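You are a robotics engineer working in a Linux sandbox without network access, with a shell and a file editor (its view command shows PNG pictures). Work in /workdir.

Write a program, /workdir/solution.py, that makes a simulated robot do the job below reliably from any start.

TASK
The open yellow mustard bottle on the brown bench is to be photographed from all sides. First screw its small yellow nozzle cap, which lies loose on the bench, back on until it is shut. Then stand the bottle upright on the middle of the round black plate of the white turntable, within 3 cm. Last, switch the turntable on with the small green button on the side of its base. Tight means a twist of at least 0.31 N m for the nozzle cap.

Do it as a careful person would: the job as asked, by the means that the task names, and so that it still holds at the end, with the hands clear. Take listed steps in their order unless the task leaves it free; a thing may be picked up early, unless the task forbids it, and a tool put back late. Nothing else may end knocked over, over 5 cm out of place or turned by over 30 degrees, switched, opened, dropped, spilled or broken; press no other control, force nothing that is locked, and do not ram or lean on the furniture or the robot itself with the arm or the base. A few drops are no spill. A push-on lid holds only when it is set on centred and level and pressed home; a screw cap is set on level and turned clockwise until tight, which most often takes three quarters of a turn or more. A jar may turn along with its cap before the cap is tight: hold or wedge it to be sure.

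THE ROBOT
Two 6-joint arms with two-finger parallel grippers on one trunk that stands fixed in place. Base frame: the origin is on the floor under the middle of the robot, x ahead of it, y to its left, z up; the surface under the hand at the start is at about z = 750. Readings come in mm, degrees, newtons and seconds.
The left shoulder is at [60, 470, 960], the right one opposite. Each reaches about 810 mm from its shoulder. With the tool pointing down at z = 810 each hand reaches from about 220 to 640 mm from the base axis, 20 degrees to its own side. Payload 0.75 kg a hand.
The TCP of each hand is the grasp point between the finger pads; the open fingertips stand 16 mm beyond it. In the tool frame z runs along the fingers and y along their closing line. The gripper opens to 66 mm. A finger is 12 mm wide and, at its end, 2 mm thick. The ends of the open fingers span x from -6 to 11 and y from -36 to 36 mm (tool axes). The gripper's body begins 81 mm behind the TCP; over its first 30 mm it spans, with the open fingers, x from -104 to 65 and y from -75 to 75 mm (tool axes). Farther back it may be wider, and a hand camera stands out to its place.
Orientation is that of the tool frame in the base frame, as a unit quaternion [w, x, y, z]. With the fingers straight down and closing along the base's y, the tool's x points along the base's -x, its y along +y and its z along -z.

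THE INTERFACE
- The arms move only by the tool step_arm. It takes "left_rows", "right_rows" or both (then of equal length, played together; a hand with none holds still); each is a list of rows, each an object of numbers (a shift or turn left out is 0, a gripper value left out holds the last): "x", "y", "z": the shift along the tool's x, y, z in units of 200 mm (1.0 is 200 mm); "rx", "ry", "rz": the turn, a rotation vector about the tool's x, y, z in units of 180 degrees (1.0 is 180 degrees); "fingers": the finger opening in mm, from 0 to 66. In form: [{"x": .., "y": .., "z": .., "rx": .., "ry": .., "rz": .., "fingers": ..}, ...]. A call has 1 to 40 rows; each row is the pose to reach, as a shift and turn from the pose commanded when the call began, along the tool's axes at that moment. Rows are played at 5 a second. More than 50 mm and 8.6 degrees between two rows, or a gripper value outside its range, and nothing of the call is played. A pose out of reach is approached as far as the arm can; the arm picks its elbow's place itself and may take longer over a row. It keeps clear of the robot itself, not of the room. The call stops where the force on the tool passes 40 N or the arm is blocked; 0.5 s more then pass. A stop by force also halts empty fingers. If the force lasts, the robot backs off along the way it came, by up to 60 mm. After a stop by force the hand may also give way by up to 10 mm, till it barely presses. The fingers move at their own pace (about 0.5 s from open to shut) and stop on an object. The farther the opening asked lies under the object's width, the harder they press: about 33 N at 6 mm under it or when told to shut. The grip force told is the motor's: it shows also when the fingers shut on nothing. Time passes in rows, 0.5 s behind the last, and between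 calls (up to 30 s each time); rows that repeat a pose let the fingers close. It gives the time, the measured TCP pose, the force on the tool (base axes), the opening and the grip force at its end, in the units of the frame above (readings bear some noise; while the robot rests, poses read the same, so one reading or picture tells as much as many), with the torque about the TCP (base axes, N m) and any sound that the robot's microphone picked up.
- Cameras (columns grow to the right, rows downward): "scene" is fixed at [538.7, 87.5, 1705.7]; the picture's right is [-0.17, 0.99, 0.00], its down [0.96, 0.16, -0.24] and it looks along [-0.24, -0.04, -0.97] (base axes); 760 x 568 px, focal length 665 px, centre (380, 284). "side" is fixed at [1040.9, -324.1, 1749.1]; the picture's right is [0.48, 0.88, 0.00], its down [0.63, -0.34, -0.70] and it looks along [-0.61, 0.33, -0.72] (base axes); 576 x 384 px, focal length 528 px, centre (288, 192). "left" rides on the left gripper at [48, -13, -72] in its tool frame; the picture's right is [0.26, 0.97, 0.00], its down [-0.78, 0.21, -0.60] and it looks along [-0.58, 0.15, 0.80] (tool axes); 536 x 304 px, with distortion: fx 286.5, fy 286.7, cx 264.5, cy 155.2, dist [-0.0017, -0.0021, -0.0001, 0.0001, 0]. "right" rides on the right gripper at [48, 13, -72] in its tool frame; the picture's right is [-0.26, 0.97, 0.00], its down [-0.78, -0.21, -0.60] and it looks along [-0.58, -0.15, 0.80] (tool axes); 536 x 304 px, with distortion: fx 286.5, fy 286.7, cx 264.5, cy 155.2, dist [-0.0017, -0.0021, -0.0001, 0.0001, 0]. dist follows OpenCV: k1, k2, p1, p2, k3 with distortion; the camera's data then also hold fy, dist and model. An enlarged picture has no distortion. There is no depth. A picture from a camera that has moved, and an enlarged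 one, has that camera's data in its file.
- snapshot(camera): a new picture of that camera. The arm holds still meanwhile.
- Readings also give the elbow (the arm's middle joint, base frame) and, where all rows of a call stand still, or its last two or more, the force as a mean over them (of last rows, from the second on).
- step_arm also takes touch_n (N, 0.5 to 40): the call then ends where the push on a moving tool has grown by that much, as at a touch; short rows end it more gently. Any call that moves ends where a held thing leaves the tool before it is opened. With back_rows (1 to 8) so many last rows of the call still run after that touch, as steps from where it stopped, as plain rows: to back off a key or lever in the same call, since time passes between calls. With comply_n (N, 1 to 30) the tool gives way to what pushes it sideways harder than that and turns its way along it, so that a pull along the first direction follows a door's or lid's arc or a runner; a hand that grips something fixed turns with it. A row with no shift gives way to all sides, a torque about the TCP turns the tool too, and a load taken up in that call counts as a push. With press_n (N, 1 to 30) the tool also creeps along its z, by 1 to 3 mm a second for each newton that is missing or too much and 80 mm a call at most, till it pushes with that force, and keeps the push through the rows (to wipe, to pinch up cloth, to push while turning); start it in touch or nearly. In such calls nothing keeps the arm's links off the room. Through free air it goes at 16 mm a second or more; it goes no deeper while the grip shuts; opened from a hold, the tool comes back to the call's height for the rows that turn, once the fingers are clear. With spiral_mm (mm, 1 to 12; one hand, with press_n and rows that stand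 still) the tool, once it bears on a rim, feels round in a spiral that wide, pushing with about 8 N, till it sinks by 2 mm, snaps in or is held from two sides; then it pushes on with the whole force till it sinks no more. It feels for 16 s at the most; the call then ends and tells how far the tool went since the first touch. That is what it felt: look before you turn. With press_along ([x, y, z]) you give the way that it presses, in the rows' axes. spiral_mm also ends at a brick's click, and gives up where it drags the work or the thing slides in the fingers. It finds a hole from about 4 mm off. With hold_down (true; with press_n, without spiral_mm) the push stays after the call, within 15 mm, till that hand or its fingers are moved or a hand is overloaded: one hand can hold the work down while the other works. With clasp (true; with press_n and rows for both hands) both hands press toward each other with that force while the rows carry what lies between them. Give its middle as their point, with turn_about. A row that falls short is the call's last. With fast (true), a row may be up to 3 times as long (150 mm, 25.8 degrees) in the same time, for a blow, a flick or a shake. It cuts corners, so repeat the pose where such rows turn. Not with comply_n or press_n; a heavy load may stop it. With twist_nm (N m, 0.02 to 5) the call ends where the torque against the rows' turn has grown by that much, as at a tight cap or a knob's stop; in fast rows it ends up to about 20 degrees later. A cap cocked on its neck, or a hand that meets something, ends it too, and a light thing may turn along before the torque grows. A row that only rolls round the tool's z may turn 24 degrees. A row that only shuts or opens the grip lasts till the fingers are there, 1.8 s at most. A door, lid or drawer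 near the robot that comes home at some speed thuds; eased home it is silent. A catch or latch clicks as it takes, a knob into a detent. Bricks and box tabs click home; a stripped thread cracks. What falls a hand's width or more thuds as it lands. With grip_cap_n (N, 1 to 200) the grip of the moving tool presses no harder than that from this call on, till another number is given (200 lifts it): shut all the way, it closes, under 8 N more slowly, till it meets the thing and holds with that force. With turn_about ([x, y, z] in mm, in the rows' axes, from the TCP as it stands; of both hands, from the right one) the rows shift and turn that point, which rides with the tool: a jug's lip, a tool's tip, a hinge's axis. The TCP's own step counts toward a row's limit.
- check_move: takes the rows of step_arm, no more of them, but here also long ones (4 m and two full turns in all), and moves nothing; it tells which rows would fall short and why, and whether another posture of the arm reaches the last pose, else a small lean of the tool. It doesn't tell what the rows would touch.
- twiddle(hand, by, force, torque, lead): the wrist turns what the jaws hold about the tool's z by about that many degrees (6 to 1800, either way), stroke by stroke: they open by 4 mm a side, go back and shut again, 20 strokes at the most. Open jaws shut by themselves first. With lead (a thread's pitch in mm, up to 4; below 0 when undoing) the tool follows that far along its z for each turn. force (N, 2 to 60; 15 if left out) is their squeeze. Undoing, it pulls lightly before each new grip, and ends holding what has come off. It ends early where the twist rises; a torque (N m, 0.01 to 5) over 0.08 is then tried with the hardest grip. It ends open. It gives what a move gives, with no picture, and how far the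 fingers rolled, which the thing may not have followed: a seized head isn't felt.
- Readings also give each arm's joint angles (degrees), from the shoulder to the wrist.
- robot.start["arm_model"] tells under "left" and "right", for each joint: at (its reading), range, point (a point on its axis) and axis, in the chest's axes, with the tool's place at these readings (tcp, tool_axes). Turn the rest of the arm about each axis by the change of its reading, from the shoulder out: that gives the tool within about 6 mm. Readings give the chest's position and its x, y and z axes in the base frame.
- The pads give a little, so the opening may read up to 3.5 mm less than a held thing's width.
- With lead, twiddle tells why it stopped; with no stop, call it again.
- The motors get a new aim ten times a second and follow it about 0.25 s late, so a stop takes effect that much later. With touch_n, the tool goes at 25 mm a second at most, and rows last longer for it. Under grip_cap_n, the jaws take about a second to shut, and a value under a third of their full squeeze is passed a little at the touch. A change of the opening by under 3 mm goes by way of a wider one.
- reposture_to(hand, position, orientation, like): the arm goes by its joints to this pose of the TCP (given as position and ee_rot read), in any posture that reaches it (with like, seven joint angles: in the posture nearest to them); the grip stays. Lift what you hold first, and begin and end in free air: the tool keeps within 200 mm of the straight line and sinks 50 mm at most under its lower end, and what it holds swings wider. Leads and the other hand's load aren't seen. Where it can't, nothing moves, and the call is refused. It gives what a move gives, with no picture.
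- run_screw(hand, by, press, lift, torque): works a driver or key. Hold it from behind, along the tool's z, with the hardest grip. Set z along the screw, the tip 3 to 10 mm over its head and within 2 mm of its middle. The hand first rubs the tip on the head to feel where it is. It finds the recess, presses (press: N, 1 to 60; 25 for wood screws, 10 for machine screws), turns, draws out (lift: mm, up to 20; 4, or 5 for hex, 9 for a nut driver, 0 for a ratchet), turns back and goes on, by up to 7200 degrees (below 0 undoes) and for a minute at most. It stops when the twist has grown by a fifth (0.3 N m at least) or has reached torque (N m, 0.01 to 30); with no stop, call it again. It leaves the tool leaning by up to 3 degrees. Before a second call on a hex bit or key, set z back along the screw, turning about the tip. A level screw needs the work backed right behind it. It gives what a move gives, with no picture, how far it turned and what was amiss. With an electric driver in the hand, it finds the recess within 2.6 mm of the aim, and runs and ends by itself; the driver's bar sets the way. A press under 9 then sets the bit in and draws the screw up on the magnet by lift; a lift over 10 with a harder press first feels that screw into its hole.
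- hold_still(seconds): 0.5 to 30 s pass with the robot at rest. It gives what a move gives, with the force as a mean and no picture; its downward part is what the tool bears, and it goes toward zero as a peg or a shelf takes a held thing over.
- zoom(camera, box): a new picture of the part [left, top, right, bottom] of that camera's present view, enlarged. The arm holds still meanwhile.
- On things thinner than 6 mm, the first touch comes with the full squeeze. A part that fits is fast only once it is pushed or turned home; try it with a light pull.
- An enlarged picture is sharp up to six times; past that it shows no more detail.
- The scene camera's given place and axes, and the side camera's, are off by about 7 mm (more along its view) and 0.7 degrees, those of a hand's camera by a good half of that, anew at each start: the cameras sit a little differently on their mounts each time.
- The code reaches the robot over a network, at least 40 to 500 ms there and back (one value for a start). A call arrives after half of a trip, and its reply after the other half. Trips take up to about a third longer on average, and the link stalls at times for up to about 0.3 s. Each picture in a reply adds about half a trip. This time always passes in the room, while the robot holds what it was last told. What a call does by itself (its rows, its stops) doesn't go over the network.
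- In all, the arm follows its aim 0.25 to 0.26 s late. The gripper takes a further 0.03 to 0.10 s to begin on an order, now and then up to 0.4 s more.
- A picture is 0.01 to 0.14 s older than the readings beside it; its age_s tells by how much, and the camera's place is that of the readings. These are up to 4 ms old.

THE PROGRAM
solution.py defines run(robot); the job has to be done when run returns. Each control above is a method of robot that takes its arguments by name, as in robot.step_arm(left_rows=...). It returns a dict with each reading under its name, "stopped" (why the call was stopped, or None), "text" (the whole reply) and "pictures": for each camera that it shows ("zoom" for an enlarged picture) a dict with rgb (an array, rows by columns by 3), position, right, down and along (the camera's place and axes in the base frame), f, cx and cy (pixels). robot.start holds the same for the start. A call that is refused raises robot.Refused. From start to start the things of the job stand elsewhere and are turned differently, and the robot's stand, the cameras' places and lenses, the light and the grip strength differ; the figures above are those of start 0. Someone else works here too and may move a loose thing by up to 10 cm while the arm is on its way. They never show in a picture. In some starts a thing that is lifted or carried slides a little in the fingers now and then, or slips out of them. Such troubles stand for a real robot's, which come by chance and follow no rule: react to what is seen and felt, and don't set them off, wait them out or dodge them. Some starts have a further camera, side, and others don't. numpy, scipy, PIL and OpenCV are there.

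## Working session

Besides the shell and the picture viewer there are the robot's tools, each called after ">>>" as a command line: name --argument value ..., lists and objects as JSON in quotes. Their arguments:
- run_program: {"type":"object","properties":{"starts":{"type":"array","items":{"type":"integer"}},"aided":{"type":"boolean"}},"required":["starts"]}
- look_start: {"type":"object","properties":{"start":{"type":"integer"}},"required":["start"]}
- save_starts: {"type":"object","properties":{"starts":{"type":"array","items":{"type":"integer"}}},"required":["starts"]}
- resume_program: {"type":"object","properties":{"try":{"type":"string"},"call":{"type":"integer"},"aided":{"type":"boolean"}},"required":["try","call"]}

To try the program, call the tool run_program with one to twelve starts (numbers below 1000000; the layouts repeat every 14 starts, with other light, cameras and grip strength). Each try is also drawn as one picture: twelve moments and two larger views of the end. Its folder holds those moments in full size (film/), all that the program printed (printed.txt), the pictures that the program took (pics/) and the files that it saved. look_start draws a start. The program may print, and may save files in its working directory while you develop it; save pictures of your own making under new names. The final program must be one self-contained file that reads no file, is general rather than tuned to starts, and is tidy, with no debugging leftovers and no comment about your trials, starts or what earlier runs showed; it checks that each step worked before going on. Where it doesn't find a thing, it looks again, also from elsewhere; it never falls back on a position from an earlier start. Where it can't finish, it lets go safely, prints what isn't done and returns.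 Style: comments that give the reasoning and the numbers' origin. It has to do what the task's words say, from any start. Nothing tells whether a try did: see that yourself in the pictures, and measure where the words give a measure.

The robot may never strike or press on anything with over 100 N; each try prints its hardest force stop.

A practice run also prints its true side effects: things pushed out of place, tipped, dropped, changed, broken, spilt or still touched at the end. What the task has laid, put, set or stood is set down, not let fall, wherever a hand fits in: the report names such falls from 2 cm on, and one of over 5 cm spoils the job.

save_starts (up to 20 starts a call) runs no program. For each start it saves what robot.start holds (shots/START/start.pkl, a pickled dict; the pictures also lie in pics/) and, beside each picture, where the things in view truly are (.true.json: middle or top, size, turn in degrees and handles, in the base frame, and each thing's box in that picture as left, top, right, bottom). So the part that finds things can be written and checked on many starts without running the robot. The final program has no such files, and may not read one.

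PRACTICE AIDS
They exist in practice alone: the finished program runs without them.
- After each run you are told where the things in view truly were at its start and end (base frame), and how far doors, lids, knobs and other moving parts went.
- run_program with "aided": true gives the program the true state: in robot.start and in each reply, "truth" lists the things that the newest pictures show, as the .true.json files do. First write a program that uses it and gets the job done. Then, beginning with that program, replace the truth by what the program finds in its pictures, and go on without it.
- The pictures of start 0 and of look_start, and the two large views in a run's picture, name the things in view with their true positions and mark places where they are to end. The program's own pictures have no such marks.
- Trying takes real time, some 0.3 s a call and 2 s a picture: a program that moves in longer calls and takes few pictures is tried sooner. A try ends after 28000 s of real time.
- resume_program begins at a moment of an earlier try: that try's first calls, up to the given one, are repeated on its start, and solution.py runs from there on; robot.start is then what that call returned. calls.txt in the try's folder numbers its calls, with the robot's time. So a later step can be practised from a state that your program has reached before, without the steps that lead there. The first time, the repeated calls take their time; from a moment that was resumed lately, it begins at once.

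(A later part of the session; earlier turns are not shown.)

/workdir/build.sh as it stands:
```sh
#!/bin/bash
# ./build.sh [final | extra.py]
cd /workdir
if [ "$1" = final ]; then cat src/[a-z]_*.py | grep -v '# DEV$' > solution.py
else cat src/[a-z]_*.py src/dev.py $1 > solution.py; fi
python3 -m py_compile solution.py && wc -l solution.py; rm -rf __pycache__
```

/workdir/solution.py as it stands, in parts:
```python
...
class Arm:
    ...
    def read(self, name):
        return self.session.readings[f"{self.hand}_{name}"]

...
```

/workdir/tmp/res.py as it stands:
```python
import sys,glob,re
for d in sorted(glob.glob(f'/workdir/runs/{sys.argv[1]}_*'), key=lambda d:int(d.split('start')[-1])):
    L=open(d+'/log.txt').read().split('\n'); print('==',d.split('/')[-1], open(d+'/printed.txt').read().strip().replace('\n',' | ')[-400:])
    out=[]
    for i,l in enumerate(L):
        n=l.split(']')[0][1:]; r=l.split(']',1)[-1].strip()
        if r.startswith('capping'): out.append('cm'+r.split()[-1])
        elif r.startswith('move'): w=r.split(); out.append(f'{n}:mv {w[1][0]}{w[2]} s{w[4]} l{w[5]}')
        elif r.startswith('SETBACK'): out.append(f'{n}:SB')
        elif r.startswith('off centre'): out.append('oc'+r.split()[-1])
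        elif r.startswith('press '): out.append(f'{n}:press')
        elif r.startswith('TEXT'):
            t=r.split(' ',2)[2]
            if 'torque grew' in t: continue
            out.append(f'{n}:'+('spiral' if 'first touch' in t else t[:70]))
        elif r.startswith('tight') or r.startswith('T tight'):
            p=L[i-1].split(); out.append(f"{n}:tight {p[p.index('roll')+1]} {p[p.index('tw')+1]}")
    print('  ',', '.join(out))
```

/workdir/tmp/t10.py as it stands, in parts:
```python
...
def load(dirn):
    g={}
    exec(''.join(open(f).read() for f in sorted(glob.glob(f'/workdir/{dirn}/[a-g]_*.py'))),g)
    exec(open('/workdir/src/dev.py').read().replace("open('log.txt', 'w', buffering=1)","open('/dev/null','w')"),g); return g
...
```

>>> run_program --starts '[210,218,219,220,221,222,223,224,225,226,227,228]'

```text
start 210: the program ran to its end; ended at 413 s after 260 calls; force stops 0; side effects: none; picture: runs/055_start210/film.png
truly, at the start (base frame, mm): mustard bottle middle [573.0, 27.0, 830.0], turned 180.0 degrees; photo turntable top [470.0, 200.0, 797.0], turned 0.0 degrees; turntable button middle [373.0, 142.0, 769.0], slid to -0.0 (shut 0.0, open 2.0); nozzle cap middle [400.0, -98.0, 767.0], turned 180.0 degrees; turntable plate middle [470.0, 200.0, 793.0], turned to -0.0 degrees (shut 0.0, open 90.0); photo turntable middle [470.0, 200.0, 768.0], turned -90.0 degrees; soup can middle [620.0, -198.0, 801.0], turned 180.0 degrees; battery pack middle [576.0, 200.0, 769.0], turned -90.0 degrees
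truly, at the end (base frame, mm): mustard bottle middle [474.0, 187.0, 877.0], turned 64.0 degrees; photo turntable top [470.0, 200.0, 797.0], turned -49.0 degrees; turntable button middle [373.0, 142.0, 769.0], slid to -0.0 (shut 0.0, open 2.0); nozzle cap middle [474.0, 187.0, 966.0], turned 86.0 degrees
truly, parts that move: turntable button slides from 0 (shut) to 2 (open) mm: -0 at the start, -0 to 1.7 on the way, -0 at the end; turntable plate turns from 0 (shut) to 90 (open) degrees: -0 at the start, -0 to 188.8 on the way, 188.8 at the end

start 218: the program ran to its end; ended at 364 s after 236 calls; force stops 0; side effects: none; picture: runs/055_start218/film.png
truly, at the start (base frame, mm): mustard bottle middle [453.0, -168.0, 830.0], turned 180.0 degrees; photo turntable top [470.0, 100.0, 797.0], turned 0.0 degrees; turntable button middle [373.0, 42.0, 769.0], slid to -0.0 (shut 0.0, open 2.0); turntable plate middle [470.0, 100.0, 793.0], turned to -0.0 degrees (shut 0.0, open 90.0); photo turntable middle [470.0, 100.0, 768.0], turned -90.0 degrees; battery pack middle [576.0, 100.0, 769.0], turned -90.0 degrees; nozzle cap middle [353.0, -230.0, 767.0], turned 180.0 degrees; soup can middle [573.0, -330.0, 801.0], turned 180.0 degrees
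truly, at the end (base frame, mm): mustard bottle middle [471.0, 97.0, 877.0], turned -136.0 degrees; photo turntable top [470.0, 100.0, 797.0], turned -79.0 degrees; turntable button middle [373.0, 42.0, 769.0], slid to -0.0 (shut 0.0, open 2.0)
truly, parts that move: turntable button slides from 0 (shut) to 2 (open) mm: -0 at the start, -0 to 1.2 on the way, -0 at the end; turntable plate turns from 0 (shut) to 90 (open) degrees: -0 at the start, -0.4 to 170.8 on the way, 170.8 at the end

start 219: the program ran to its end; ended at 415 s after 256 calls; force stops 0; side effects: none; picture: runs/055_start219/film.png
truly, at the start (base frame, mm): mustard bottle middle [327.0, -112.0, 830.0], turned 180.0 degrees; photo turntable top [470.0, 200.0, 797.0], turned 0.0 degrees; turntable button middle [373.0, 142.0, 769.0], slid to -0.0 (shut 0.0, open 2.0); turntable plate middle [470.0, 200.0, 793.0], turned to -0.0 degrees (shut 0.0, open 90.0); photo turntable middle [470.0, 200.0, 768.0], turned -90.0 degrees; nozzle cap middle [400.0, -235.0, 767.0], turned 180.0 degrees; battery pack middle [576.0, 200.0, 769.0], turned -90.0 degrees; soup can middle [620.0, -335.0, 801.0], turned 180.0 degrees
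truly, at the end (base frame, mm): mustard bottle middle [472.0, 198.0, 877.0], turned -96.0 degrees; photo turntable top [470.0, 200.0, 797.0], turned -41.0 degrees; turntable button middle [373.0, 142.0, 769.0], slid to -0.0 (shut 0.0, open 2.0); nozzle cap middle [472.0, 198.0, 966.0], turned 169.0 degrees
truly, parts that move: turntable button slides from 0 (shut) to 2 (open) mm: -0 at the start, -0 to 1.9 on the way, -0 at the end; turntable plate turns from 0 (shut) to 90 (open) degrees: -0 at the start, -0.1 to 191.5 on the way, 191.5 at the end

start 220: the program ran to its end; ended at 493 s after 257 calls; force stops 0; side effects: none; picture: runs/055_start220/film.png
truly, at the start (base frame, mm): mustard bottle middle [316.0, -46.0, 830.0], turned 180.0 degrees; photo turntable top [520.0, 200.0, 797.0], turned 0.0 degrees; turntable button middle [423.0, 142.0, 769.0], slid to -0.0 (shut 0.0, open 2.0); nozzle cap middle [319.0, -130.0, 767.0], turned -180.0 degrees; turntable plate middle [520.0, 200.0, 793.0], turned to -0.0 degrees (shut 0.0, open 90.0); photo turntable middle [520.0, 200.0, 768.0], turned -90.0 degrees; soup can middle [539.0, -230.0, 801.0], turned 180.0 degrees; battery pack middle [626.0, 200.0, 769.0], turned -90.0 degrees
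truly, at the end (base frame, mm): mustard bottle middle [528.0, 195.0, 877.0], turned -55.0 degrees; photo turntable top [520.0, 200.0, 797.0], turned 12.0 degrees; turntable button middle [423.0, 142.0, 769.0], slid to -0.0 (shut 0.0, open 2.0); nozzle cap middle [528.0, 195.0, 966.0], turned 76.0 degrees
truly, parts that move: turntable button slides from 0 (shut) to 2 (open) mm: -0 at the start, -0 to 0.8 on the way, -0 at the end; turntable plate turns from 0 (shut) to 90 (open) degrees: -0 at the start, -0 to 208.6 on the way, 208.6 at the end

start 221: the program ran to its end; ended at 408 s after 248 calls; force stops 0; side effects: none; picture: runs/055_start221/film.png
truly, at the start (base frame, mm): mustard bottle middle [484.0, -122.0, 830.0], turned 180.0 degrees; photo turntable top [470.0, 100.0, 797.0], turned 0.0 degrees; turntable button middle [373.0, 42.0, 769.0], slid to -0.0 (shut 0.0, open 2.0); soup can middle [561.0, -330.0, 801.0], turned 180.0 degrees; nozzle cap middle [341.0, -230.0, 767.0], turned 180.0 degrees; turntable plate middle [470.0, 100.0, 793.0], turned to -0.0 degrees (shut 0.0, open 90.0); photo turntable middle [470.0, 100.0, 768.0], turned -90.0 degrees; battery pack middle [576.0, 100.0, 769.0], turned -90.0 degrees
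truly, at the end (base frame, mm): mustard bottle middle [471.0, 96.0, 877.0], turned -113.0 degrees; photo turntable top [470.0, 100.0, 797.0], turned -43.0 degrees; turntable button middle [373.0, 42.0, 769.0], slid to -0.0 (shut 0.0, open 2.0)
truly, parts that move: turntable button slides from 0 (shut) to 2 (open) mm: -0 at the start, -0 to 0.8 on the way, -0 at the end; turntable plate turns from 0 (shut) to 90 (open) degrees: -0 at the start, -0.1 to 183.3 on the way, 183.3 at the end

start 222: the program ran to its end; ended at 424 s after 282 calls; force stops 0; side effects: none; picture: runs/055_start222/film.png
truly, at the start (base frame, mm): mustard bottle middle [378.0, -150.0, 830.0], turned 180.0 degrees; photo turntable top [420.0, 100.0, 797.0], turned 0.0 degrees; turntable button middle [323.0, 42.0, 769.0], slid to -0.0 (shut 0.0, open 2.0); turntable plate middle [420.0, 100.0, 793.0], turned to -0.0 degrees (shut 0.0, open 90.0); photo turntable middle [420.0, 100.0, 768.0], turned -90.0 degrees; nozzle cap middle [417.0, -230.0, 767.0], turned 180.0 degrees; battery pack middle [526.0, 100.0, 769.0], turned -90.0 degrees
truly, at the end (base frame, mm): mustard bottle middle [423.0, 89.0, 877.0], turned -146.0 degrees; photo turntable top [420.0, 100.0, 797.0], turned -70.0 degrees; turntable button middle [323.0, 42.0, 769.0], slid to -0.0 (shut 0.0, open 2.0)
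truly, parts that move: turntable button slides from 0 (shut) to 2 (open) mm: -0 at the start, -0 to 1.1 on the way, -0 at the end; turntable plate turns from 0 (shut) to 90 (open) degrees: -0 at the start, -0.2 to 172.1 on the way, 172.1 at the end

start 223: the program ran to its end; ended at 430 s after 281 calls; force stops 0; side effects: none; picture: runs/055_start223/film.png
truly, at the start (base frame, mm): mustard bottle middle [377.0, 12.0, 830.0], turned 180.0 degrees; photo turntable top [570.0, 150.0, 797.0], turned 0.0 degrees; turntable button middle [473.0, 92.0, 769.0], slid to -0.0 (shut 0.0, open 2.0); nozzle cap middle [351.0, -180.0, 767.0], turned -180.0 degrees; turntable plate middle [570.0, 150.0, 793.0], turned to -0.0 degrees (shut 0.0, open 90.0); photo turntable middle [570.0, 150.0, 768.0], turned -90.0 degrees; soup can middle [571.0, -280.0, 801.0], turned 180.0 degrees; battery pack middle [676.0, 150.0, 769.0], turned -90.0 degrees
truly, at the end (base frame, mm): mustard bottle middle [566.0, 145.0, 877.0], turned -101.0 degrees; photo turntable top [570.0, 150.0, 797.0], turned -56.0 degrees; turntable button middle [473.0, 92.0, 769.0], slid to -0.0 (shut 0.0, open 2.0)
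truly, parts that move: turntable button slides from 0 (shut) to 2 (open) mm: -0 at the start, -0 to 1.7 on the way, -0 at the end; turntable plate turns from 0 (shut) to 90 (open) degrees: -0 at the start, -0 to 189.5 on the way, 189.5 at the end
Setback: the bottle is not where it was seen before.

start 224: the program ran to its end; ended at 418 s after 258 calls; force stops 0; side effects: none; picture: runs/055_start224/film.png
truly, at the start (base frame, mm): mustard bottle middle [573.0, 27.0, 830.0], turned 180.0 degrees; photo turntable top [470.0, 200.0, 797.0], turned 0.0 degrees; turntable button middle [373.0, 142.0, 769.0], slid to -0.0 (shut 0.0, open 2.0); nozzle cap middle [400.0, -98.0, 767.0], turned -180.0 degrees; turntable plate middle [470.0, 200.0, 793.0], turned to -0.0 degrees (shut 0.0, open 90.0); soup can middle [620.0, -198.0, 801.0], turned 180.0 degrees; photo turntable middle [470.0, 200.0, 768.0], turned -90.0 degrees; battery pack middle [576.0, 200.0, 769.0], turned -90.0 degrees
truly, at the end (base frame, mm): mustard bottle middle [472.0, 194.0, 877.0], turned 71.0 degrees; photo turntable top [470.0, 200.0, 797.0], turned -45.0 degrees; turntable button middle [373.0, 142.0, 769.0], slid to -0.0 (shut 0.0, open 2.0); nozzle cap middle [472.0, 194.0, 966.0], turned 94.0 degrees
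truly, parts that move: turntable button slides from 0 (shut) to 2 (open) mm: -0 at the start, -0 to 1.3 on the way, -0 at the end; turntable plate turns from 0 (shut) to 90 (open) degrees: -0 at the start, -1.3 to 185.8 on the way, 185.8 at the end

start 225: the program ran to its end; ended at 384 s after 270 calls; force stops 0; side effects: none; picture: runs/055_start225/film.png
truly, at the start (base frame, mm): mustard bottle middle [444.0, -171.0, 830.0], turned 180.0 degrees; photo turntable top [470.0, 100.0, 797.0], turned 0.0 degrees; turntable button middle [373.0, 42.0, 769.0], slid to -0.0 (shut 0.0, open 2.0); turntable plate middle [470.0, 100.0, 793.0], turned to -0.0 degrees (shut 0.0, open 90.0); photo turntable middle [470.0, 100.0, 768.0], turned -90.0 degrees; battery pack middle [576.0, 100.0, 769.0], turned -90.0 degrees; nozzle cap middle [299.0, -230.0, 767.0], turned 180.0 degrees; soup can middle [519.0, -330.0, 801.0], turned 180.0 degrees
truly, at the end (base frame, mm): mustard bottle middle [464.0, 92.0, 877.0], turned -143.0 degrees; photo turntable top [470.0, 100.0, 797.0], turned -65.0 degrees; turntable button middle [373.0, 42.0, 769.0], slid to -0.0 (shut 0.0, open 2.0); soup can middle [519.0, -330.0, 801.0], turned 180.0 degrees
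truly, parts that move: turntable button slides from 0 (shut) to 2 (open) mm: -0 at the start, -0 to 1.4 on the way, -0 at the end; turntable plate turns from 0 (shut) to 90 (open) degrees: -0 at the start, -0 to 178.9 on the way, 178.9 at the end

start 226: the program ran to its end; ended at 399 s after 282 calls; force stops 0; side effects: none; picture: runs/055_start226/film.png
truly, at the start (base frame, mm): mustard bottle middle [510.0, -114.0, 830.0], turned 180.0 degrees; photo turntable top [470.0, 150.0, 797.0], turned 0.0 degrees; turntable button middle [373.0, 92.0, 769.0], slid to -0.0 (shut 0.0, open 2.0); turntable plate middle [470.0, 150.0, 793.0], turned to -0.0 degrees (shut 0.0, open 90.0); photo turntable middle [470.0, 150.0, 768.0], turned -90.0 degrees; battery pack middle [576.0, 150.0, 769.0], turned -90.0 degrees; nozzle cap middle [400.0, -100.0, 767.0], turned -180.0 degrees
truly, at the end (base frame, mm): mustard bottle middle [471.0, 141.0, 877.0], turned -133.0 degrees; photo turntable top [470.0, 150.0, 797.0], turned -66.0 degrees; turntable button middle [373.0, 92.0, 769.0], slid to -0.0 (shut 0.0, open 2.0); nozzle cap middle [471.0, 141.0, 966.0], turned 143.0 degrees
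truly, parts that move: turntable button slides from 0 (shut) to 2 (open) mm: -0 at the start, -0 to 1.2 on the way, -0 at the end; turntable plate turns from 0 (shut) to 90 (open) degrees: -0 at the start, -0.5 to 177 on the way, 177 at the end

start 227: the program ran to its end; ended at 418 s after 243 calls; force stops 0; side effects: none; picture: runs/055_start227/film.png
truly, at the start (base frame, mm): mustard bottle middle [420.0, 56.0, 830.0], turned 180.0 degrees; photo turntable top [420.0, 200.0, 797.0], turned 0.0 degrees; turntable button middle [323.0, 142.0, 769.0], slid to -0.0 (shut 0.0, open 2.0); nozzle cap middle [350.0, -188.0, 767.0], turned 180.0 degrees; turntable plate middle [420.0, 200.0, 793.0], turned to -0.0 degrees (shut 0.0, open 90.0); photo turntable middle [420.0, 200.0, 768.0], turned -90.0 degrees; battery pack middle [526.0, 200.0, 769.0], turned -90.0 degrees; soup can middle [570.0, -288.0, 801.0], turned 180.0 degrees
truly, at the end (base frame, mm): mustard bottle middle [429.0, 199.0, 877.0], turned 90.0 degrees; photo turntable top [420.0, 200.0, 797.0], turned -39.0 degrees; turntable button middle [323.0, 142.0, 769.0], slid to -0.0 (shut 0.0, open 2.0); nozzle cap middle [429.0, 199.0, 966.0], turned 23.0 degrees
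truly, parts that move: turntable button slides from 0 (shut) to 2 (open) mm: -0 at the start, -0 to 1.4 on the way, -0 at the end; turntable plate turns from 0 (shut) to 90 (open) degrees: -0 at the start, -0 to 185.7 on the way, 185.7 at the end

start 228: the program ran to its end; ended at 437 s after 300 calls; force stops 0; side effects: none; picture: runs/055_start228/film.png
truly, at the start (base frame, mm): mustard bottle middle [563.0, -51.0, 830.0], turned 180.0 degrees; photo turntable top [470.0, 200.0, 797.0], turned 0.0 degrees; turntable button middle [373.0, 142.0, 769.0], slid to -0.0 (shut 0.0, open 2.0); turntable plate middle [470.0, 200.0, 793.0], turned to -0.0 degrees (shut 0.0, open 90.0); photo turntable middle [470.0, 200.0, 768.0], turned -90.0 degrees; battery pack middle [576.0, 200.0, 769.0], turned -90.0 degrees; nozzle cap middle [400.0, -99.0, 767.0], turned -180.0 degrees
truly, at the end (base frame, mm): mustard bottle middle [463.0, 182.0, 877.0], turned -140.0 degrees; photo turntable top [470.0, 200.0, 797.0], turned -74.0 degrees; turntable button middle [373.0, 142.0, 769.0], slid to -0.0 (shut 0.0, open 2.0); nozzle cap middle [463.0, 182.0, 966.0], turned 61.0 degrees
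truly, parts that move: turntable button slides from 0 (shut) to 2 (open) mm: -0 at the start, -0 to 0.8 on the way, -0 at the end; turntable plate turns from 0 (shut) to 90 (open) degrees: -0 at the start, -0 to 170.8 on the way, 170.8 at the end
```

```bash
cd /workdir && cp -r src tmp/src_v11
python3 tmp/res.py 055 | grep -o "start[0-9]*\|tight [0-9.]* [0-9.]*\|SB" | tr '\n' ' '; echo; grep -B9 -A12 SETBACK runs/055_start223/log.txt | cut -c1-170
```

```text
start210 tight 358.0 0.64 start218 tight 350.1 0.7 start219 tight 362.4 0.65 start220 tight 349.1 0.66 start221 tight 354.2 0.72 start222 tight 370.4 0.62 start223 SB tight 354.0 0.65 start224 tight 356.2 0.68 start225 tight 368.2 0.65 start226 tight 351.0 0.7 start227 tight 355.9 0.66 start228 tight 359.2 0.64 
[51]    mv r [326.3 -53.3 980.9] err [-0.7 -0.9 -1.8] [ 0.   0.  -0.1] q [57 28 66  2 86 33] 66.2 
[52]     fit bottle [0.96, 0.96] [373.  -27.2 749.9] up [ 0.7 -1.6] hd -67
[53]    mv r [328.5 -54.1 963.8] err [ 0.6 -0.1  1. ] [ 0.1 -0.   0.1] q [57 28 69  2 83 33] 66.2 
[54]     fit bottle [0.97, 0.97] [373.8 -28.2 749.5] up [ 0.6 -1.5] hd -67
[55]    mv r [ 330.7 -104.4 1059.6] err [-0.4  0.8 -0.4] [-0.2 -0.2  0.1] q [54 20 63  0 97 34] 66.2 
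[56]    mv r [ 262.6 -519.5 1076.8] err [ 2.6  0.5 -3.2] [0.3 1.1 0.2] q [-14 -28 113   0  96   1] 66.2 
[57]    mv l [ 328.9   69.3 1058.1] err [ 1.5  0.7 -1.9] [0.6 0.4 0.4] q [ 47  -2 126 -48 -31  39] 66.0 
[58]    mv l [329.8  67.8 870. ] err [ 2.4 -0.8  1.7] [-0.3 -1.   0.5] q [ 47  31 132 -25 -64   7] 66.0 
[59]     fit bottle [0.68] [419.7 -18.5 758.8] up [1.7 1.4] hd -68
[59] SETBACK the bottle is not where it was seen before
[60]    mv l [327.6  67.1 869.1] err [ 0.2 -1.5  0.8] [-0.4 -0.3 -0.2] q [ 47  31 131 -26 -64   8] 66.0 
[62]    mv l [ 260.7  520.  1072.3] err [ 0.7  0.  -7.7] [-0.2  1.4  0.1] q [-14 -28 114   0  95   1] 66.0 
[63] survey (array([370., -50., 750.]), -70) (array([ 339., -191.,  750.]), 0) (array([559., 138., 797.]), 0)  37
[63] capping margin 32.0
[64]    mv r [ 331.6 -107.3 1054.2] err [ 0.5 -2.1 -5.8] [-0.4  0.4 -0. ] q [53 20 64  0 97 33] 66.2 
[65]    mv r [ 320.7  -66.2 1013.7] err [-0.4  1.4  0.7] [ 0.2 -0.1  0.3] q [57 25 64  0 91 37] 66.2 
[66]     fit bottle [0.92, 0.92] [371.1 -25.9 750. ] up [ 0.9 -1.4] hd -67
[67]    mv r [327.2 -52.1 982. ] err [ 0.2  0.1 -0.8] [-0.1  0.3 -0.5] q [57 28 64  2 87 34] 66.2 
[68]     fit bottle [0.96, 0.96] [373.  -27.1 750.2] up [ 0.7 -1.6] hd -67
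[69]    mv r [328.1 -53.7 960.3] err [ 0.2 -0.1 -2.8] [-0.2  0.2  0.4] q [57 28 68  1 83 33] 66.2 
[70]     fit bottle [0.96, 0.96] [373.1 -28.5 749.8] up [ 0.6 -1.5] hd -67
[71]    mv r [ 331.7 -105.3 1062.4] err [ 0.6 -0.1  2.4] [ 0.1 -0.1 -0.4] q [53 20 63  0 97 34] 66.2 
```

```bash
cd /workdir && awk '/^\[(7[3-9]|8[0-6])\]/' runs/055_start223/log.txt | cut -c1-150 | head -16; python3 - <<'E'
# how far the first hand-camera find lies from the survey's guess
import glob,pickle,numpy as np
D=[]
for f in glob.glob('/workdir/runs/0[45]*/f*.pkl'):
    d=pickle.load(open(f,'rb'))
    if 'solid' in d and d['found'] is not None and d['doubt'][0]==30: D.append(np.linalg.norm((d['found'][1][0]-d['guess'][0])[:2]))
print(len(D),np.percentile(D,(50,90,98,99.5,100)).round())
E
```

```text
[73]    mv l [ 329.    69.3 1058. ] err [ 1.6  0.7 -2. ] [ 0.4 -0.   0.5] q [ 47  -2 127 -46 -31  37] 66.0 
[74]    mv l [327.5  66.4 870.1] err [ 0.1 -2.2  1.8] [-0.4  0.1 -0.6] q [ 47  30 131 -26 -64   8] 66.0 
[75]     fit bottle [0.68] [420.  -19.  759.3] up [1.7 1.5] hd -68
[76]    mv l [393.7  69.5 858.9] err [ 5.8 -1.5  4.4] [-0.8 -0.9  0.5] q [ 40  37 121 -32 -63  13] 66.0 
[77]     fit bottle [0.87, 0.77] [414.2 -15.6 757.1] up [1.6 1.7] hd -66
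[78]    mv l [388.9  47.8 839.4] err [-0.3 -0.5 -0.3] [-0.2  0.1 -0.3] q [ 44  40 118 -26 -62  12] 66.0 
[79]     fit bottle [0.93, 0.93] [412.8 -16.8 756.2] up [1.5 1.9] hd -65
[79]      steer [-0.1 -2.1  1. ] [-1.4 -0.1 -0.1]
[80]    mv l [399.4  13.5 838.9] err [0.2 0.4 0.1] [ 0.1  0.2 -0. ] q [ 47  43 111 -22 -56  12] 66.0 
[81]     fit bottle [0.81, 0.8] [408.  -19.8 755.8] up [1.9 2.2] hd -65
[82]    mv l [409.3 -20.9 837.5] err [-0.1  0.3 -0.7] [ 0.3 -0.   0.2] q [ 49  46 103 -20 -52  13] 66.0 
[82]    before closing
[83]    closed 50.4
[84]      down [410.3 -23.  837.2] 5.8 [-8.5, 9.5, 12.4] [ 0.1  0.1 -0.4  0.1  0.1  0.3] 
[84]    pressed
[85]    mv r [ 285.  -214.5 1055.3] err [-0.8 -4.1 -4.7] [-0.7  0.6 -0.2] q [49 -3 95  0 89 29] 66.2 
936 [ 16.  33.  51. 116. 149.]
```

```bash
cd /workdir && ./build.sh final && awk 'length>130 {print FILENAME": "FNR}' solution.py; grep -n "DEV\|dlog\|dtruth\|dfit\|dmove\|dsurvey\|dbutton\|dstart\|truth\|open(\|pickle\|print(" solution.py; grep -n -i "start [0-9]\|trial\|tried\|earlier run\|\brun [0-9]" solution.py; python3 -m pyflakes solution.py 2>&1 | head -5; python3 - <<'E'
import ast,re,builtins,collections
src=open('/workdir/solution.py').read(); T=ast.parse(src)
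defs=[n.name for n in ast.walk(T) if isinstance(n,(ast.FunctionDef,ast.ClassDef))]
defs+=[t.id for n in T.body if isinstance(n,ast.Assign) for x in n.targets for t in ast.walk(x) if isinstance(t,ast.Name)]
used=collections.Counter([n.id for n in ast.walk(T) if isinstance(n,ast.Name) and isinstance(n.ctx,ast.Load)]+[n.attr for n in ast.walk(T) if isinstance(n,ast.Attribute) and isinstance(n.ctx,ast.Load)])
print('unused top/defs',[d for d in defs if not used[d] and not d.startswith('__')])
for f in ast.walk(T):
    if isinstance(f,ast.FunctionDef):
        st={n.id for n in ast.walk(f) if isinstance(n,ast.Name) and isinstance(n.ctx,ast.Store)}|{a.arg for a in f.args.args}
        ld={n.id for n in ast.walk(f) if isinstance(n,ast.Name) and isinstance(n.ctx,ast.Load)}
        u=[x for x in st-ld if x not in ('_','self')]
        if u: print(f.name,u)
bound={n.id for n in ast.walk(T) if isinstance(n,ast.Name) and isinstance(n.ctx,ast.Store)}|set(defs)|{a.arg for n in ast.walk(T) if isinstance(n,ast.arguments) for a in n.args+[x for x in (n.vararg,n.kwarg) if x]}|{(a.asname or a.name) for n in ast.walk(T) if isinstance(n,(ast.Import,ast.ImportFrom)) for a in n.names}|{n.name for n in ast.walk(T) if isinstance(n,ast.ExceptHandler)}|set(dir(builtins))
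print('undefined',{n.id for n in ast.walk(T) if isinstance(n,ast.Name)}-bound)
E
sed -n '/^def colour_cast/,/self.size = /p' solution.py
```

```text
1815 solution.py
1804:            print(f"Setback: {setback}.")
1815:            print(f"Not done: {step}.")
805:SCANT = -15.0  # down to this margin a plan is still tried if there is no better: the survey alone is often off by so much
python3.13: No module named pyflakes
unused top/defs ['run']
undefined {'coarse'}
def colour_cast(picture):
    """By what factor the camera's red over green, and its green over blue, exceed the usual."""
    rgb = cv2.GaussianBlur(np.asarray(picture["rgb"], np.float32), (0, 0), 1.5) + 0.5
    light = rgb.max(-1)
    red, _, blue = rgb[(light > 15) & (light < 240) & (rgb.min(-1) > 0.55 * light)].T
    # Of the nearly grey things the bluest tenth counts, for light off the bench reddens the others; it usually gives 1.035.
    return np.clip(np.sqrt(np.percentile(red / blue, 10)) / 1.035, 0.87, 1.15) if len(red) else 1.0


class View:
    """A picture, freed of that colour cast, with its camera; pixel (0, 0) covers the square from 0 to 1."""

    def __init__(self, picture, cast=1.0, shift=(0.0, 0.0, 0.0)):
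        # The correction fades out toward 255, so that overexposed white stays white.
        rgb = np.dstack([np.interp(channel, (0, 180, 255), (0, 180 * cast**power, 255))
                         for power, channel in enumerate(np.moveaxis(picture["rgb"], -1, 0))]).astype(np.float32)
        # A camera's white lies anywhere from 200 to 255; the brightest red is made 255, so that glare always looks the same.
        self.rgb = rgb * np.float32(255 / max(np.percentile(cv2.GaussianBlur(rgb[..., 0], (0, 0), 1.5), 99.9), 170))
        self.size = np.array(self.rgb.shape[1::-1])
```

>>> run_program --starts '[229,230,231,232,233,234,235,236,237,238,239,240]'

```text
start 229: the program ran to its end; ended at 381 s after 247 calls; force stops 0; side effects: none; picture: runs/056_start229/film.png
truly, at the start (base frame, mm): mustard bottle middle [370.0, 26.0, 830.0], turned 180.0 degrees; photo turntable top [520.0, 200.0, 797.0], turned 0.0 degrees; turntable button middle [423.0, 142.0, 769.0], slid to -0.0 (shut 0.0, open 2.0); nozzle cap middle [308.0, -130.0, 767.0], turned -180.0 degrees; soup can middle [528.0, -230.0, 801.0], turned 180.0 degrees; turntable plate middle [520.0, 200.0, 793.0], turned to -0.0 degrees (shut 0.0, open 90.0); photo turntable middle [520.0, 200.0, 768.0], turned -90.0 degrees
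truly, at the end (base frame, mm): mustard bottle middle [519.0, 191.0, 877.0], turned 41.0 degrees; photo turntable top [520.0, 200.0, 797.0], turned -74.0 degrees; turntable button middle [423.0, 142.0, 769.0], slid to -0.0 (shut 0.0, open 2.0); nozzle cap middle [519.0, 191.0, 966.0], turned 9.0 degrees
truly, parts that move: turntable button slides from 0 (shut) to 2 (open) mm: -0 at the start, -0 to 0.8 on the way, -0 at the end; turntable plate turns from 0 (shut) to 90 (open) degrees: -0 at the start, -0 to 172.7 on the way, 172.7 at the end

start 230: the program ran to its end; ended at 473 s after 236 calls; force stops 0; side effects: none; picture: runs/056_start230/film.png
truly, at the start (base frame, mm): mustard bottle middle [389.0, -147.0, 830.0], turned 180.0 degrees; photo turntable top [470.0, 150.0, 797.0], turned 0.0 degrees; turntable button middle [373.0, 92.0, 769.0], slid to -0.0 (shut 0.0, open 2.0); nozzle cap middle [400.0, -245.0, 767.0], turned 180.0 degrees; turntable plate middle [470.0, 150.0, 793.0], turned to -0.0 degrees (shut 0.0, open 90.0); photo turntable middle [470.0, 150.0, 768.0], turned -90.0 degrees; battery pack middle [576.0, 150.0, 769.0], turned -90.0 degrees; soup can middle [620.0, -345.0, 801.0], turned 180.0 degrees
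truly, at the end (base frame, mm): mustard bottle middle [478.0, 150.0, 877.0], turned -32.0 degrees; photo turntable top [470.0, 150.0, 797.0], turned 21.0 degrees; turntable button middle [373.0, 92.0, 769.0], slid to -0.0 (shut 0.0, open 2.0); nozzle cap middle [478.0, 150.0, 966.0], turned 179.0 degrees
truly, parts that move: turntable button slides from 0 (shut) to 2 (open) mm: -0 at the start, -0 to 1.5 on the way, -0 at the end; turntable plate turns from 0 (shut) to 90 (open) degrees: -0 at the start, -0.5 to 212.4 on the way, 212.4 at the end

start 231: the program ran to its end; ended at 357 s after 248 calls; force stops 0; side effects: none; picture: runs/056_start231/film.png
truly, at the start (base frame, mm): mustard bottle middle [391.0, -55.0, 830.0], turned 180.0 degrees; photo turntable top [470.0, 150.0, 797.0], turned 0.0 degrees; turntable button middle [373.0, 92.0, 769.0], slid to -0.0 (shut 0.0, open 2.0); turntable plate middle [470.0, 150.0, 793.0], turned to -0.0 degrees (shut 0.0, open 90.0); photo turntable middle [470.0, 150.0, 768.0], turned -90.0 degrees; nozzle cap middle [287.0, -180.0, 767.0], turned -180.0 degrees; battery pack middle [576.0, 150.0, 769.0], turned -90.0 degrees; soup can middle [507.0, -280.0, 801.0], turned 180.0 degrees
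truly, at the end (base frame, mm): mustard bottle middle [467.0, 144.0, 877.0], turned -147.0 degrees; photo turntable top [470.0, 150.0, 797.0], turned -74.0 degrees; turntable button middle [373.0, 92.0, 769.0], slid to -0.0 (shut 0.0, open 2.0); soup can middle [507.0, -280.0, 801.0], turned 180.0 degrees; nozzle cap middle [467.0, 144.0, 966.0], turned 138.0 degrees
truly, parts that move: turntable button slides from 0 (shut) to 2 (open) mm: -0 at the start, -0 to 1.7 on the way, -0 at the end; turntable plate turns from 0 (shut) to 90 (open) degrees: -0 at the start, -0 to 177.8 on the way, 177.8 at the end

start 232: the program ran to its end; ended at 402 s after 241 calls; force stops 0; side effects: none; picture: runs/056_start232/film.png
truly, at the start (base frame, mm): mustard bottle middle [453.0, -168.0, 830.0], turned 180.0 degrees; photo turntable top [470.0, 100.0, 797.0], turned 0.0 degrees; turntable button middle [373.0, 42.0, 769.0], slid to -0.0 (shut 0.0, open 2.0); turntable plate middle [470.0, 100.0, 793.0], turned to -0.0 degrees (shut 0.0, open 90.0); photo turntable middle [470.0, 100.0, 768.0], turned -90.0 degrees; battery pack middle [576.0, 100.0, 769.0], turned -90.0 degrees; nozzle cap middle [353.0, -230.0, 767.0], turned -180.0 degrees; soup can middle [573.0, -330.0, 801.0], turned 180.0 degrees
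truly, at the end (base frame, mm): mustard bottle middle [475.0, 94.0, 877.0], turned -85.0 degrees; photo turntable top [470.0, 100.0, 797.0], turned -25.0 degrees; turntable button middle [373.0, 42.0, 769.0], slid to -0.0 (shut 0.0, open 2.0)
truly, parts that move: turntable button slides from 0 (shut) to 2 (open) mm: -0 at the start, -0 to 1.3 on the way, -0 at the end; turntable plate turns from 0 (shut) to 90 (open) degrees: -0 at the start, -0 to 202.8 on the way, 202.8 at the end

start 233: the program ran to its end; ended at 383 s after 252 calls; force stops 0; side effects: none; picture: runs/056_start233/film.png
truly, at the start (base frame, mm): mustard bottle middle [327.0, -112.0, 830.0], turned 180.0 degrees; photo turntable top [470.0, 200.0, 797.0], turned 0.0 degrees; turntable button middle [373.0, 142.0, 769.0], slid to -0.0 (shut 0.0, open 2.0); turntable plate middle [470.0, 200.0, 793.0], turned to -0.0 degrees (shut 0.0, open 90.0); photo turntable middle [470.0, 200.0, 768.0], turned -90.0 degrees; nozzle cap middle [400.0, -235.0, 767.0], turned 180.0 degrees; battery pack middle [576.0, 200.0, 769.0], turned -90.0 degrees; soup can middle [620.0, -335.0, 801.0], turned 180.0 degrees
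truly, at the end (base frame, mm): mustard bottle middle [471.0, 195.0, 877.0], turned -106.0 degrees; photo turntable top [470.0, 200.0, 797.0], turned -57.0 degrees; turntable button middle [373.0, 142.0, 769.0], slid to -0.0 (shut 0.0, open 2.0); nozzle cap middle [471.0, 195.0, 966.0], turned 156.0 degrees
truly, parts that move: turntable button slides from 0 (shut) to 2 (open) mm: -0 at the start, -0 to 1.8 on the way, -0 at the end; turntable plate turns from 0 (shut) to 90 (open) degrees: -0 at the start, -0.3 to 186.6 on the way, 186.6 at the end

start 234: the program ran to its end; ended at 368 s after 253 calls; force stops 0; side effects: none; picture: runs/056_start234/film.png
truly, at the start (base frame, mm): mustard bottle middle [316.0, -46.0, 830.0], turned 180.0 degrees; photo turntable top [520.0, 200.0, 797.0], turned 0.0 degrees; turntable button middle [423.0, 142.0, 769.0], slid to -0.0 (shut 0.0, open 2.0); nozzle cap middle [319.0, -130.0, 767.0], turned -180.0 degrees; soup can middle [539.0, -230.0, 801.0], turned 180.0 degrees; turntable plate middle [520.0, 200.0, 793.0], turned to -0.0 degrees (shut 0.0, open 90.0); photo turntable middle [520.0, 200.0, 768.0], turned -90.0 degrees
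truly, at the end (base frame, mm): mustard bottle middle [516.0, 195.0, 877.0], turned -140.0 degrees; photo turntable top [520.0, 200.0, 797.0], turned -72.0 degrees; turntable button middle [423.0, 142.0, 769.0], slid to -0.0 (shut 0.0, open 2.0); nozzle cap middle [516.0, 195.0, 966.0], turned 87.0 degrees
truly, parts that move: turntable button slides from 0 (shut) to 2 (open) mm: -0 at the start, -0 to 1 on the way, -0 at the end; turntable plate turns from 0 (shut) to 90 (open) degrees: -0 at the start, -0 to 181.3 on the way, 181.3 at the end

start 235: the program ran to its end; ended at 424 s after 243 calls; force stops 0; side effects: none; picture: runs/056_start235/film.png
truly, at the start (base frame, mm): mustard bottle middle [484.0, -122.0, 830.0], turned 180.0 degrees; photo turntable top [470.0, 100.0, 797.0], turned 0.0 degrees; turntable button middle [373.0, 42.0, 769.0], slid to -0.0 (shut 0.0, open 2.0); turntable plate middle [470.0, 100.0, 793.0], turned to -0.0 degrees (shut 0.0, open 90.0); photo turntable middle [470.0, 100.0, 768.0], turned -90.0 degrees; nozzle cap middle [341.0, -230.0, 767.0], turned 180.0 degrees; battery pack middle [576.0, 100.0, 769.0], turned -90.0 degrees; soup can middle [561.0, -330.0, 801.0], turned 180.0 degrees
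truly, at the end (base frame, mm): mustard bottle middle [475.0, 94.0, 877.0], turned -74.0 degrees; photo turntable top [470.0, 100.0, 797.0], turned -19.0 degrees; turntable button middle [373.0, 42.0, 769.0], slid to -0.0 (shut 0.0, open 2.0)
truly, parts that move: turntable button slides from 0 (shut) to 2 (open) mm: -0 at the start, -0 to 1.3 on the way, -0 at the end; turntable plate turns from 0 (shut) to 90 (open) degrees: -0 at the start, -0 to 200.3 on the way, 200.3 at the end

start 236: the program ran to its end; ended at 439 s after 270 calls; force stops 0; side effects: none; picture: runs/056_start236/film.png
truly, at the start (base frame, mm): mustard bottle middle [378.0, -150.0, 830.0], turned 180.0 degrees; photo turntable top [420.0, 100.0, 797.0], turned 0.0 degrees; turntable button middle [323.0, 42.0, 769.0], slid to -0.0 (shut 0.0, open 2.0); nozzle cap middle [417.0, -230.0, 767.0], turned 180.0 degrees; turntable plate middle [420.0, 100.0, 793.0], turned to -0.0 degrees (shut 0.0, open 90.0); photo turntable middle [420.0, 100.0, 768.0], turned -90.0 degrees; soup can middle [637.0, -330.0, 801.0], turned 180.0 degrees; battery pack middle [526.0, 100.0, 769.0], turned -90.0 degrees
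truly, at the end (base frame, mm): mustard bottle middle [426.0, 94.0, 877.0], turned -111.0 degrees; photo turntable top [420.0, 100.0, 797.0], turned -30.0 degrees; turntable button middle [323.0, 42.0, 769.0], slid to -0.0 (shut 0.0, open 2.0)
truly, parts that move: turntable button slides from 0 (shut) to 2 (open) mm: -0 at the start, -0 to 1.5 on the way, -0 at the end; turntable plate turns from 0 (shut) to 90 (open) degrees: -0 at the start, -0.5 to 194.5 on the way, 194.5 at the end

start 237: the program ran to its end; ended at 451 s after 258 calls; force stops 0; side effects: none; picture: runs/056_start237/film.png
truly, at the start (base frame, mm): mustard bottle middle [377.0, 12.0, 830.0], turned 180.0 degrees; photo turntable top [570.0, 150.0, 797.0], turned 0.0 degrees; turntable button middle [473.0, 92.0, 769.0], slid to -0.0 (shut 0.0, open 2.0); nozzle cap middle [351.0, -180.0, 767.0], turned -180.0 degrees; turntable plate middle [570.0, 150.0, 793.0], turned to -0.0 degrees (shut 0.0, open 90.0); photo turntable middle [570.0, 150.0, 768.0], turned -90.0 degrees; soup can middle [571.0, -280.0, 801.0], turned 180.0 degrees; battery pack middle [676.0, 150.0, 769.0], turned -90.0 degrees
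truly, at the end (base frame, mm): mustard bottle middle [568.0, 149.0, 877.0], turned 83.0 degrees; photo turntable top [570.0, 150.0, 797.0], turned -34.0 degrees; turntable button middle [473.0, 92.0, 769.0], slid to -0.0 (shut 0.0, open 2.0)
truly, parts that move: turntable button slides from 0 (shut) to 2 (open) mm: -0 at the start, -0 to 0.8 on the way, -0 at the end; turntable plate turns from 0 (shut) to 90 (open) degrees: -0 at the start, -0 to 192 on the way, 192 at the end

start 238: the program ran to its end; ended at 513 s after 300 calls; force stops 0; side effects: none; picture: runs/056_start238/film.png
truly, at the start (base frame, mm): mustard bottle middle [573.0, 27.0, 830.0], turned 180.0 degrees; photo turntable top [470.0, 200.0, 797.0], turned 0.0 degrees; nozzle cap middle [400.0, -98.0, 767.0], turned -180.0 degrees; turntable plate middle [470.0, 200.0, 793.0], turned to -0.0 degrees (shut 0.0, open 90.0); photo turntable middle [470.0, 200.0, 768.0], turned -90.0 degrees; soup can middle [620.0, -198.0, 801.0], turned 180.0 degrees; battery pack middle [576.0, 200.0, 769.0], turned -90.0 degrees
truly, at the end (base frame, mm): mustard bottle middle [476.0, 190.0, 877.0], turned 91.0 degrees; photo turntable top [470.0, 200.0, 797.0], turned -21.0 degrees; turntable button middle [373.0, 142.0, 769.0], slid to -0.0 (shut 0.0, open 2.0); nozzle cap middle [476.0, 190.0, 966.0], turned 115.0 degrees
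truly, parts that move: turntable plate turns from 0 (shut) to 90 (open) degrees: -0 at the start, -0.2 to 197.9 on the way, 197.9 at the end; turntable button slides from 0 (shut) to 2 (open) mm: -0 at the start, -0 to 0.9 on the way, -0 at the end
Setback: the bottle slides in the fingers.

start 239: the program ran to its end; ended at 348 s after 237 calls; force stops 0; side effects: none; picture: runs/056_start239/film.png
truly, at the start (base frame, mm): mustard bottle middle [444.0, -171.0, 830.0], turned 180.0 degrees; photo turntable top [470.0, 100.0, 797.0], turned 0.0 degrees; turntable button middle [373.0, 42.0, 769.0], slid to -0.0 (shut 0.0, open 2.0); turntable plate middle [470.0, 100.0, 793.0], turned to -0.0 degrees (shut 0.0, open 90.0); photo turntable middle [470.0, 100.0, 768.0], turned -90.0 degrees; nozzle cap middle [299.0, -230.0, 767.0], turned 180.0 degrees; battery pack middle [576.0, 100.0, 769.0], turned -90.0 degrees; soup can middle [519.0, -330.0, 801.0], turned 180.0 degrees
truly, at the end (base frame, mm): mustard bottle middle [466.0, 96.0, 877.0], turned -132.0 degrees; photo turntable top [470.0, 100.0, 797.0], turned -72.0 degrees; turntable button middle [373.0, 42.0, 769.0], slid to -0.0 (shut 0.0, open 2.0); soup can middle [519.0, -330.0, 801.0], turned 180.0 degrees
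truly, parts that move: turntable button slides from 0 (shut) to 2 (open) mm: -0 at the start, -0 to 1.3 on the way, -0 at the end; turntable plate turns from 0 (shut) to 90 (open) degrees: -0 at the start, -0 to 180 on the way, 180 at the end

start 240: the program ran to its end; ended at 393 s after 255 calls; force stops 0; side effects: none; picture: runs/056_start240/film.png
truly, at the start (base frame, mm): mustard bottle middle [510.0, -114.0, 830.0], turned 180.0 degrees; photo turntable top [470.0, 150.0, 797.0], turned 0.0 degrees; turntable button middle [373.0, 92.0, 769.0], slid to -0.0 (shut 0.0, open 2.0); turntable plate middle [470.0, 150.0, 793.0], turned to -0.0 degrees (shut 0.0, open 90.0); photo turntable middle [470.0, 150.0, 768.0], turned -90.0 degrees; nozzle cap middle [400.0, -100.0, 767.0], turned 180.0 degrees; battery pack middle [576.0, 150.0, 769.0], turned -90.0 degrees
truly, at the end (base frame, mm): mustard bottle middle [463.0, 141.0, 877.0], turned -156.0 degrees; photo turntable top [470.0, 150.0, 797.0], turned -79.0 degrees; turntable button middle [373.0, 92.0, 769.0], slid to -0.0 (shut 0.0, open 2.0); nozzle cap middle [463.0, 141.0, 966.0], turned 91.0 degrees
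truly, parts that move: turntable button slides from 0 (shut) to 2 (open) mm: -0 at the start, -0 to 2 on the way, -0 at the end; turntable plate turns from 0 (shut) to 90 (open) degrees: -0 at the start, -0.6 to 174.2 on the way, 174.2 at the end
Setback: the right arm did not get where it was sent.
```

```bash
cd /workdir && ls runs | tail -15 && wc -l solution.py
```

```text
055_start226
055_start227
055_start228
056_start229
056_start230
056_start231
056_start232
056_start233
056_start234
056_start235
056_start236
056_start237
056_start238
056_start239
056_start240
1815 solution.py
```

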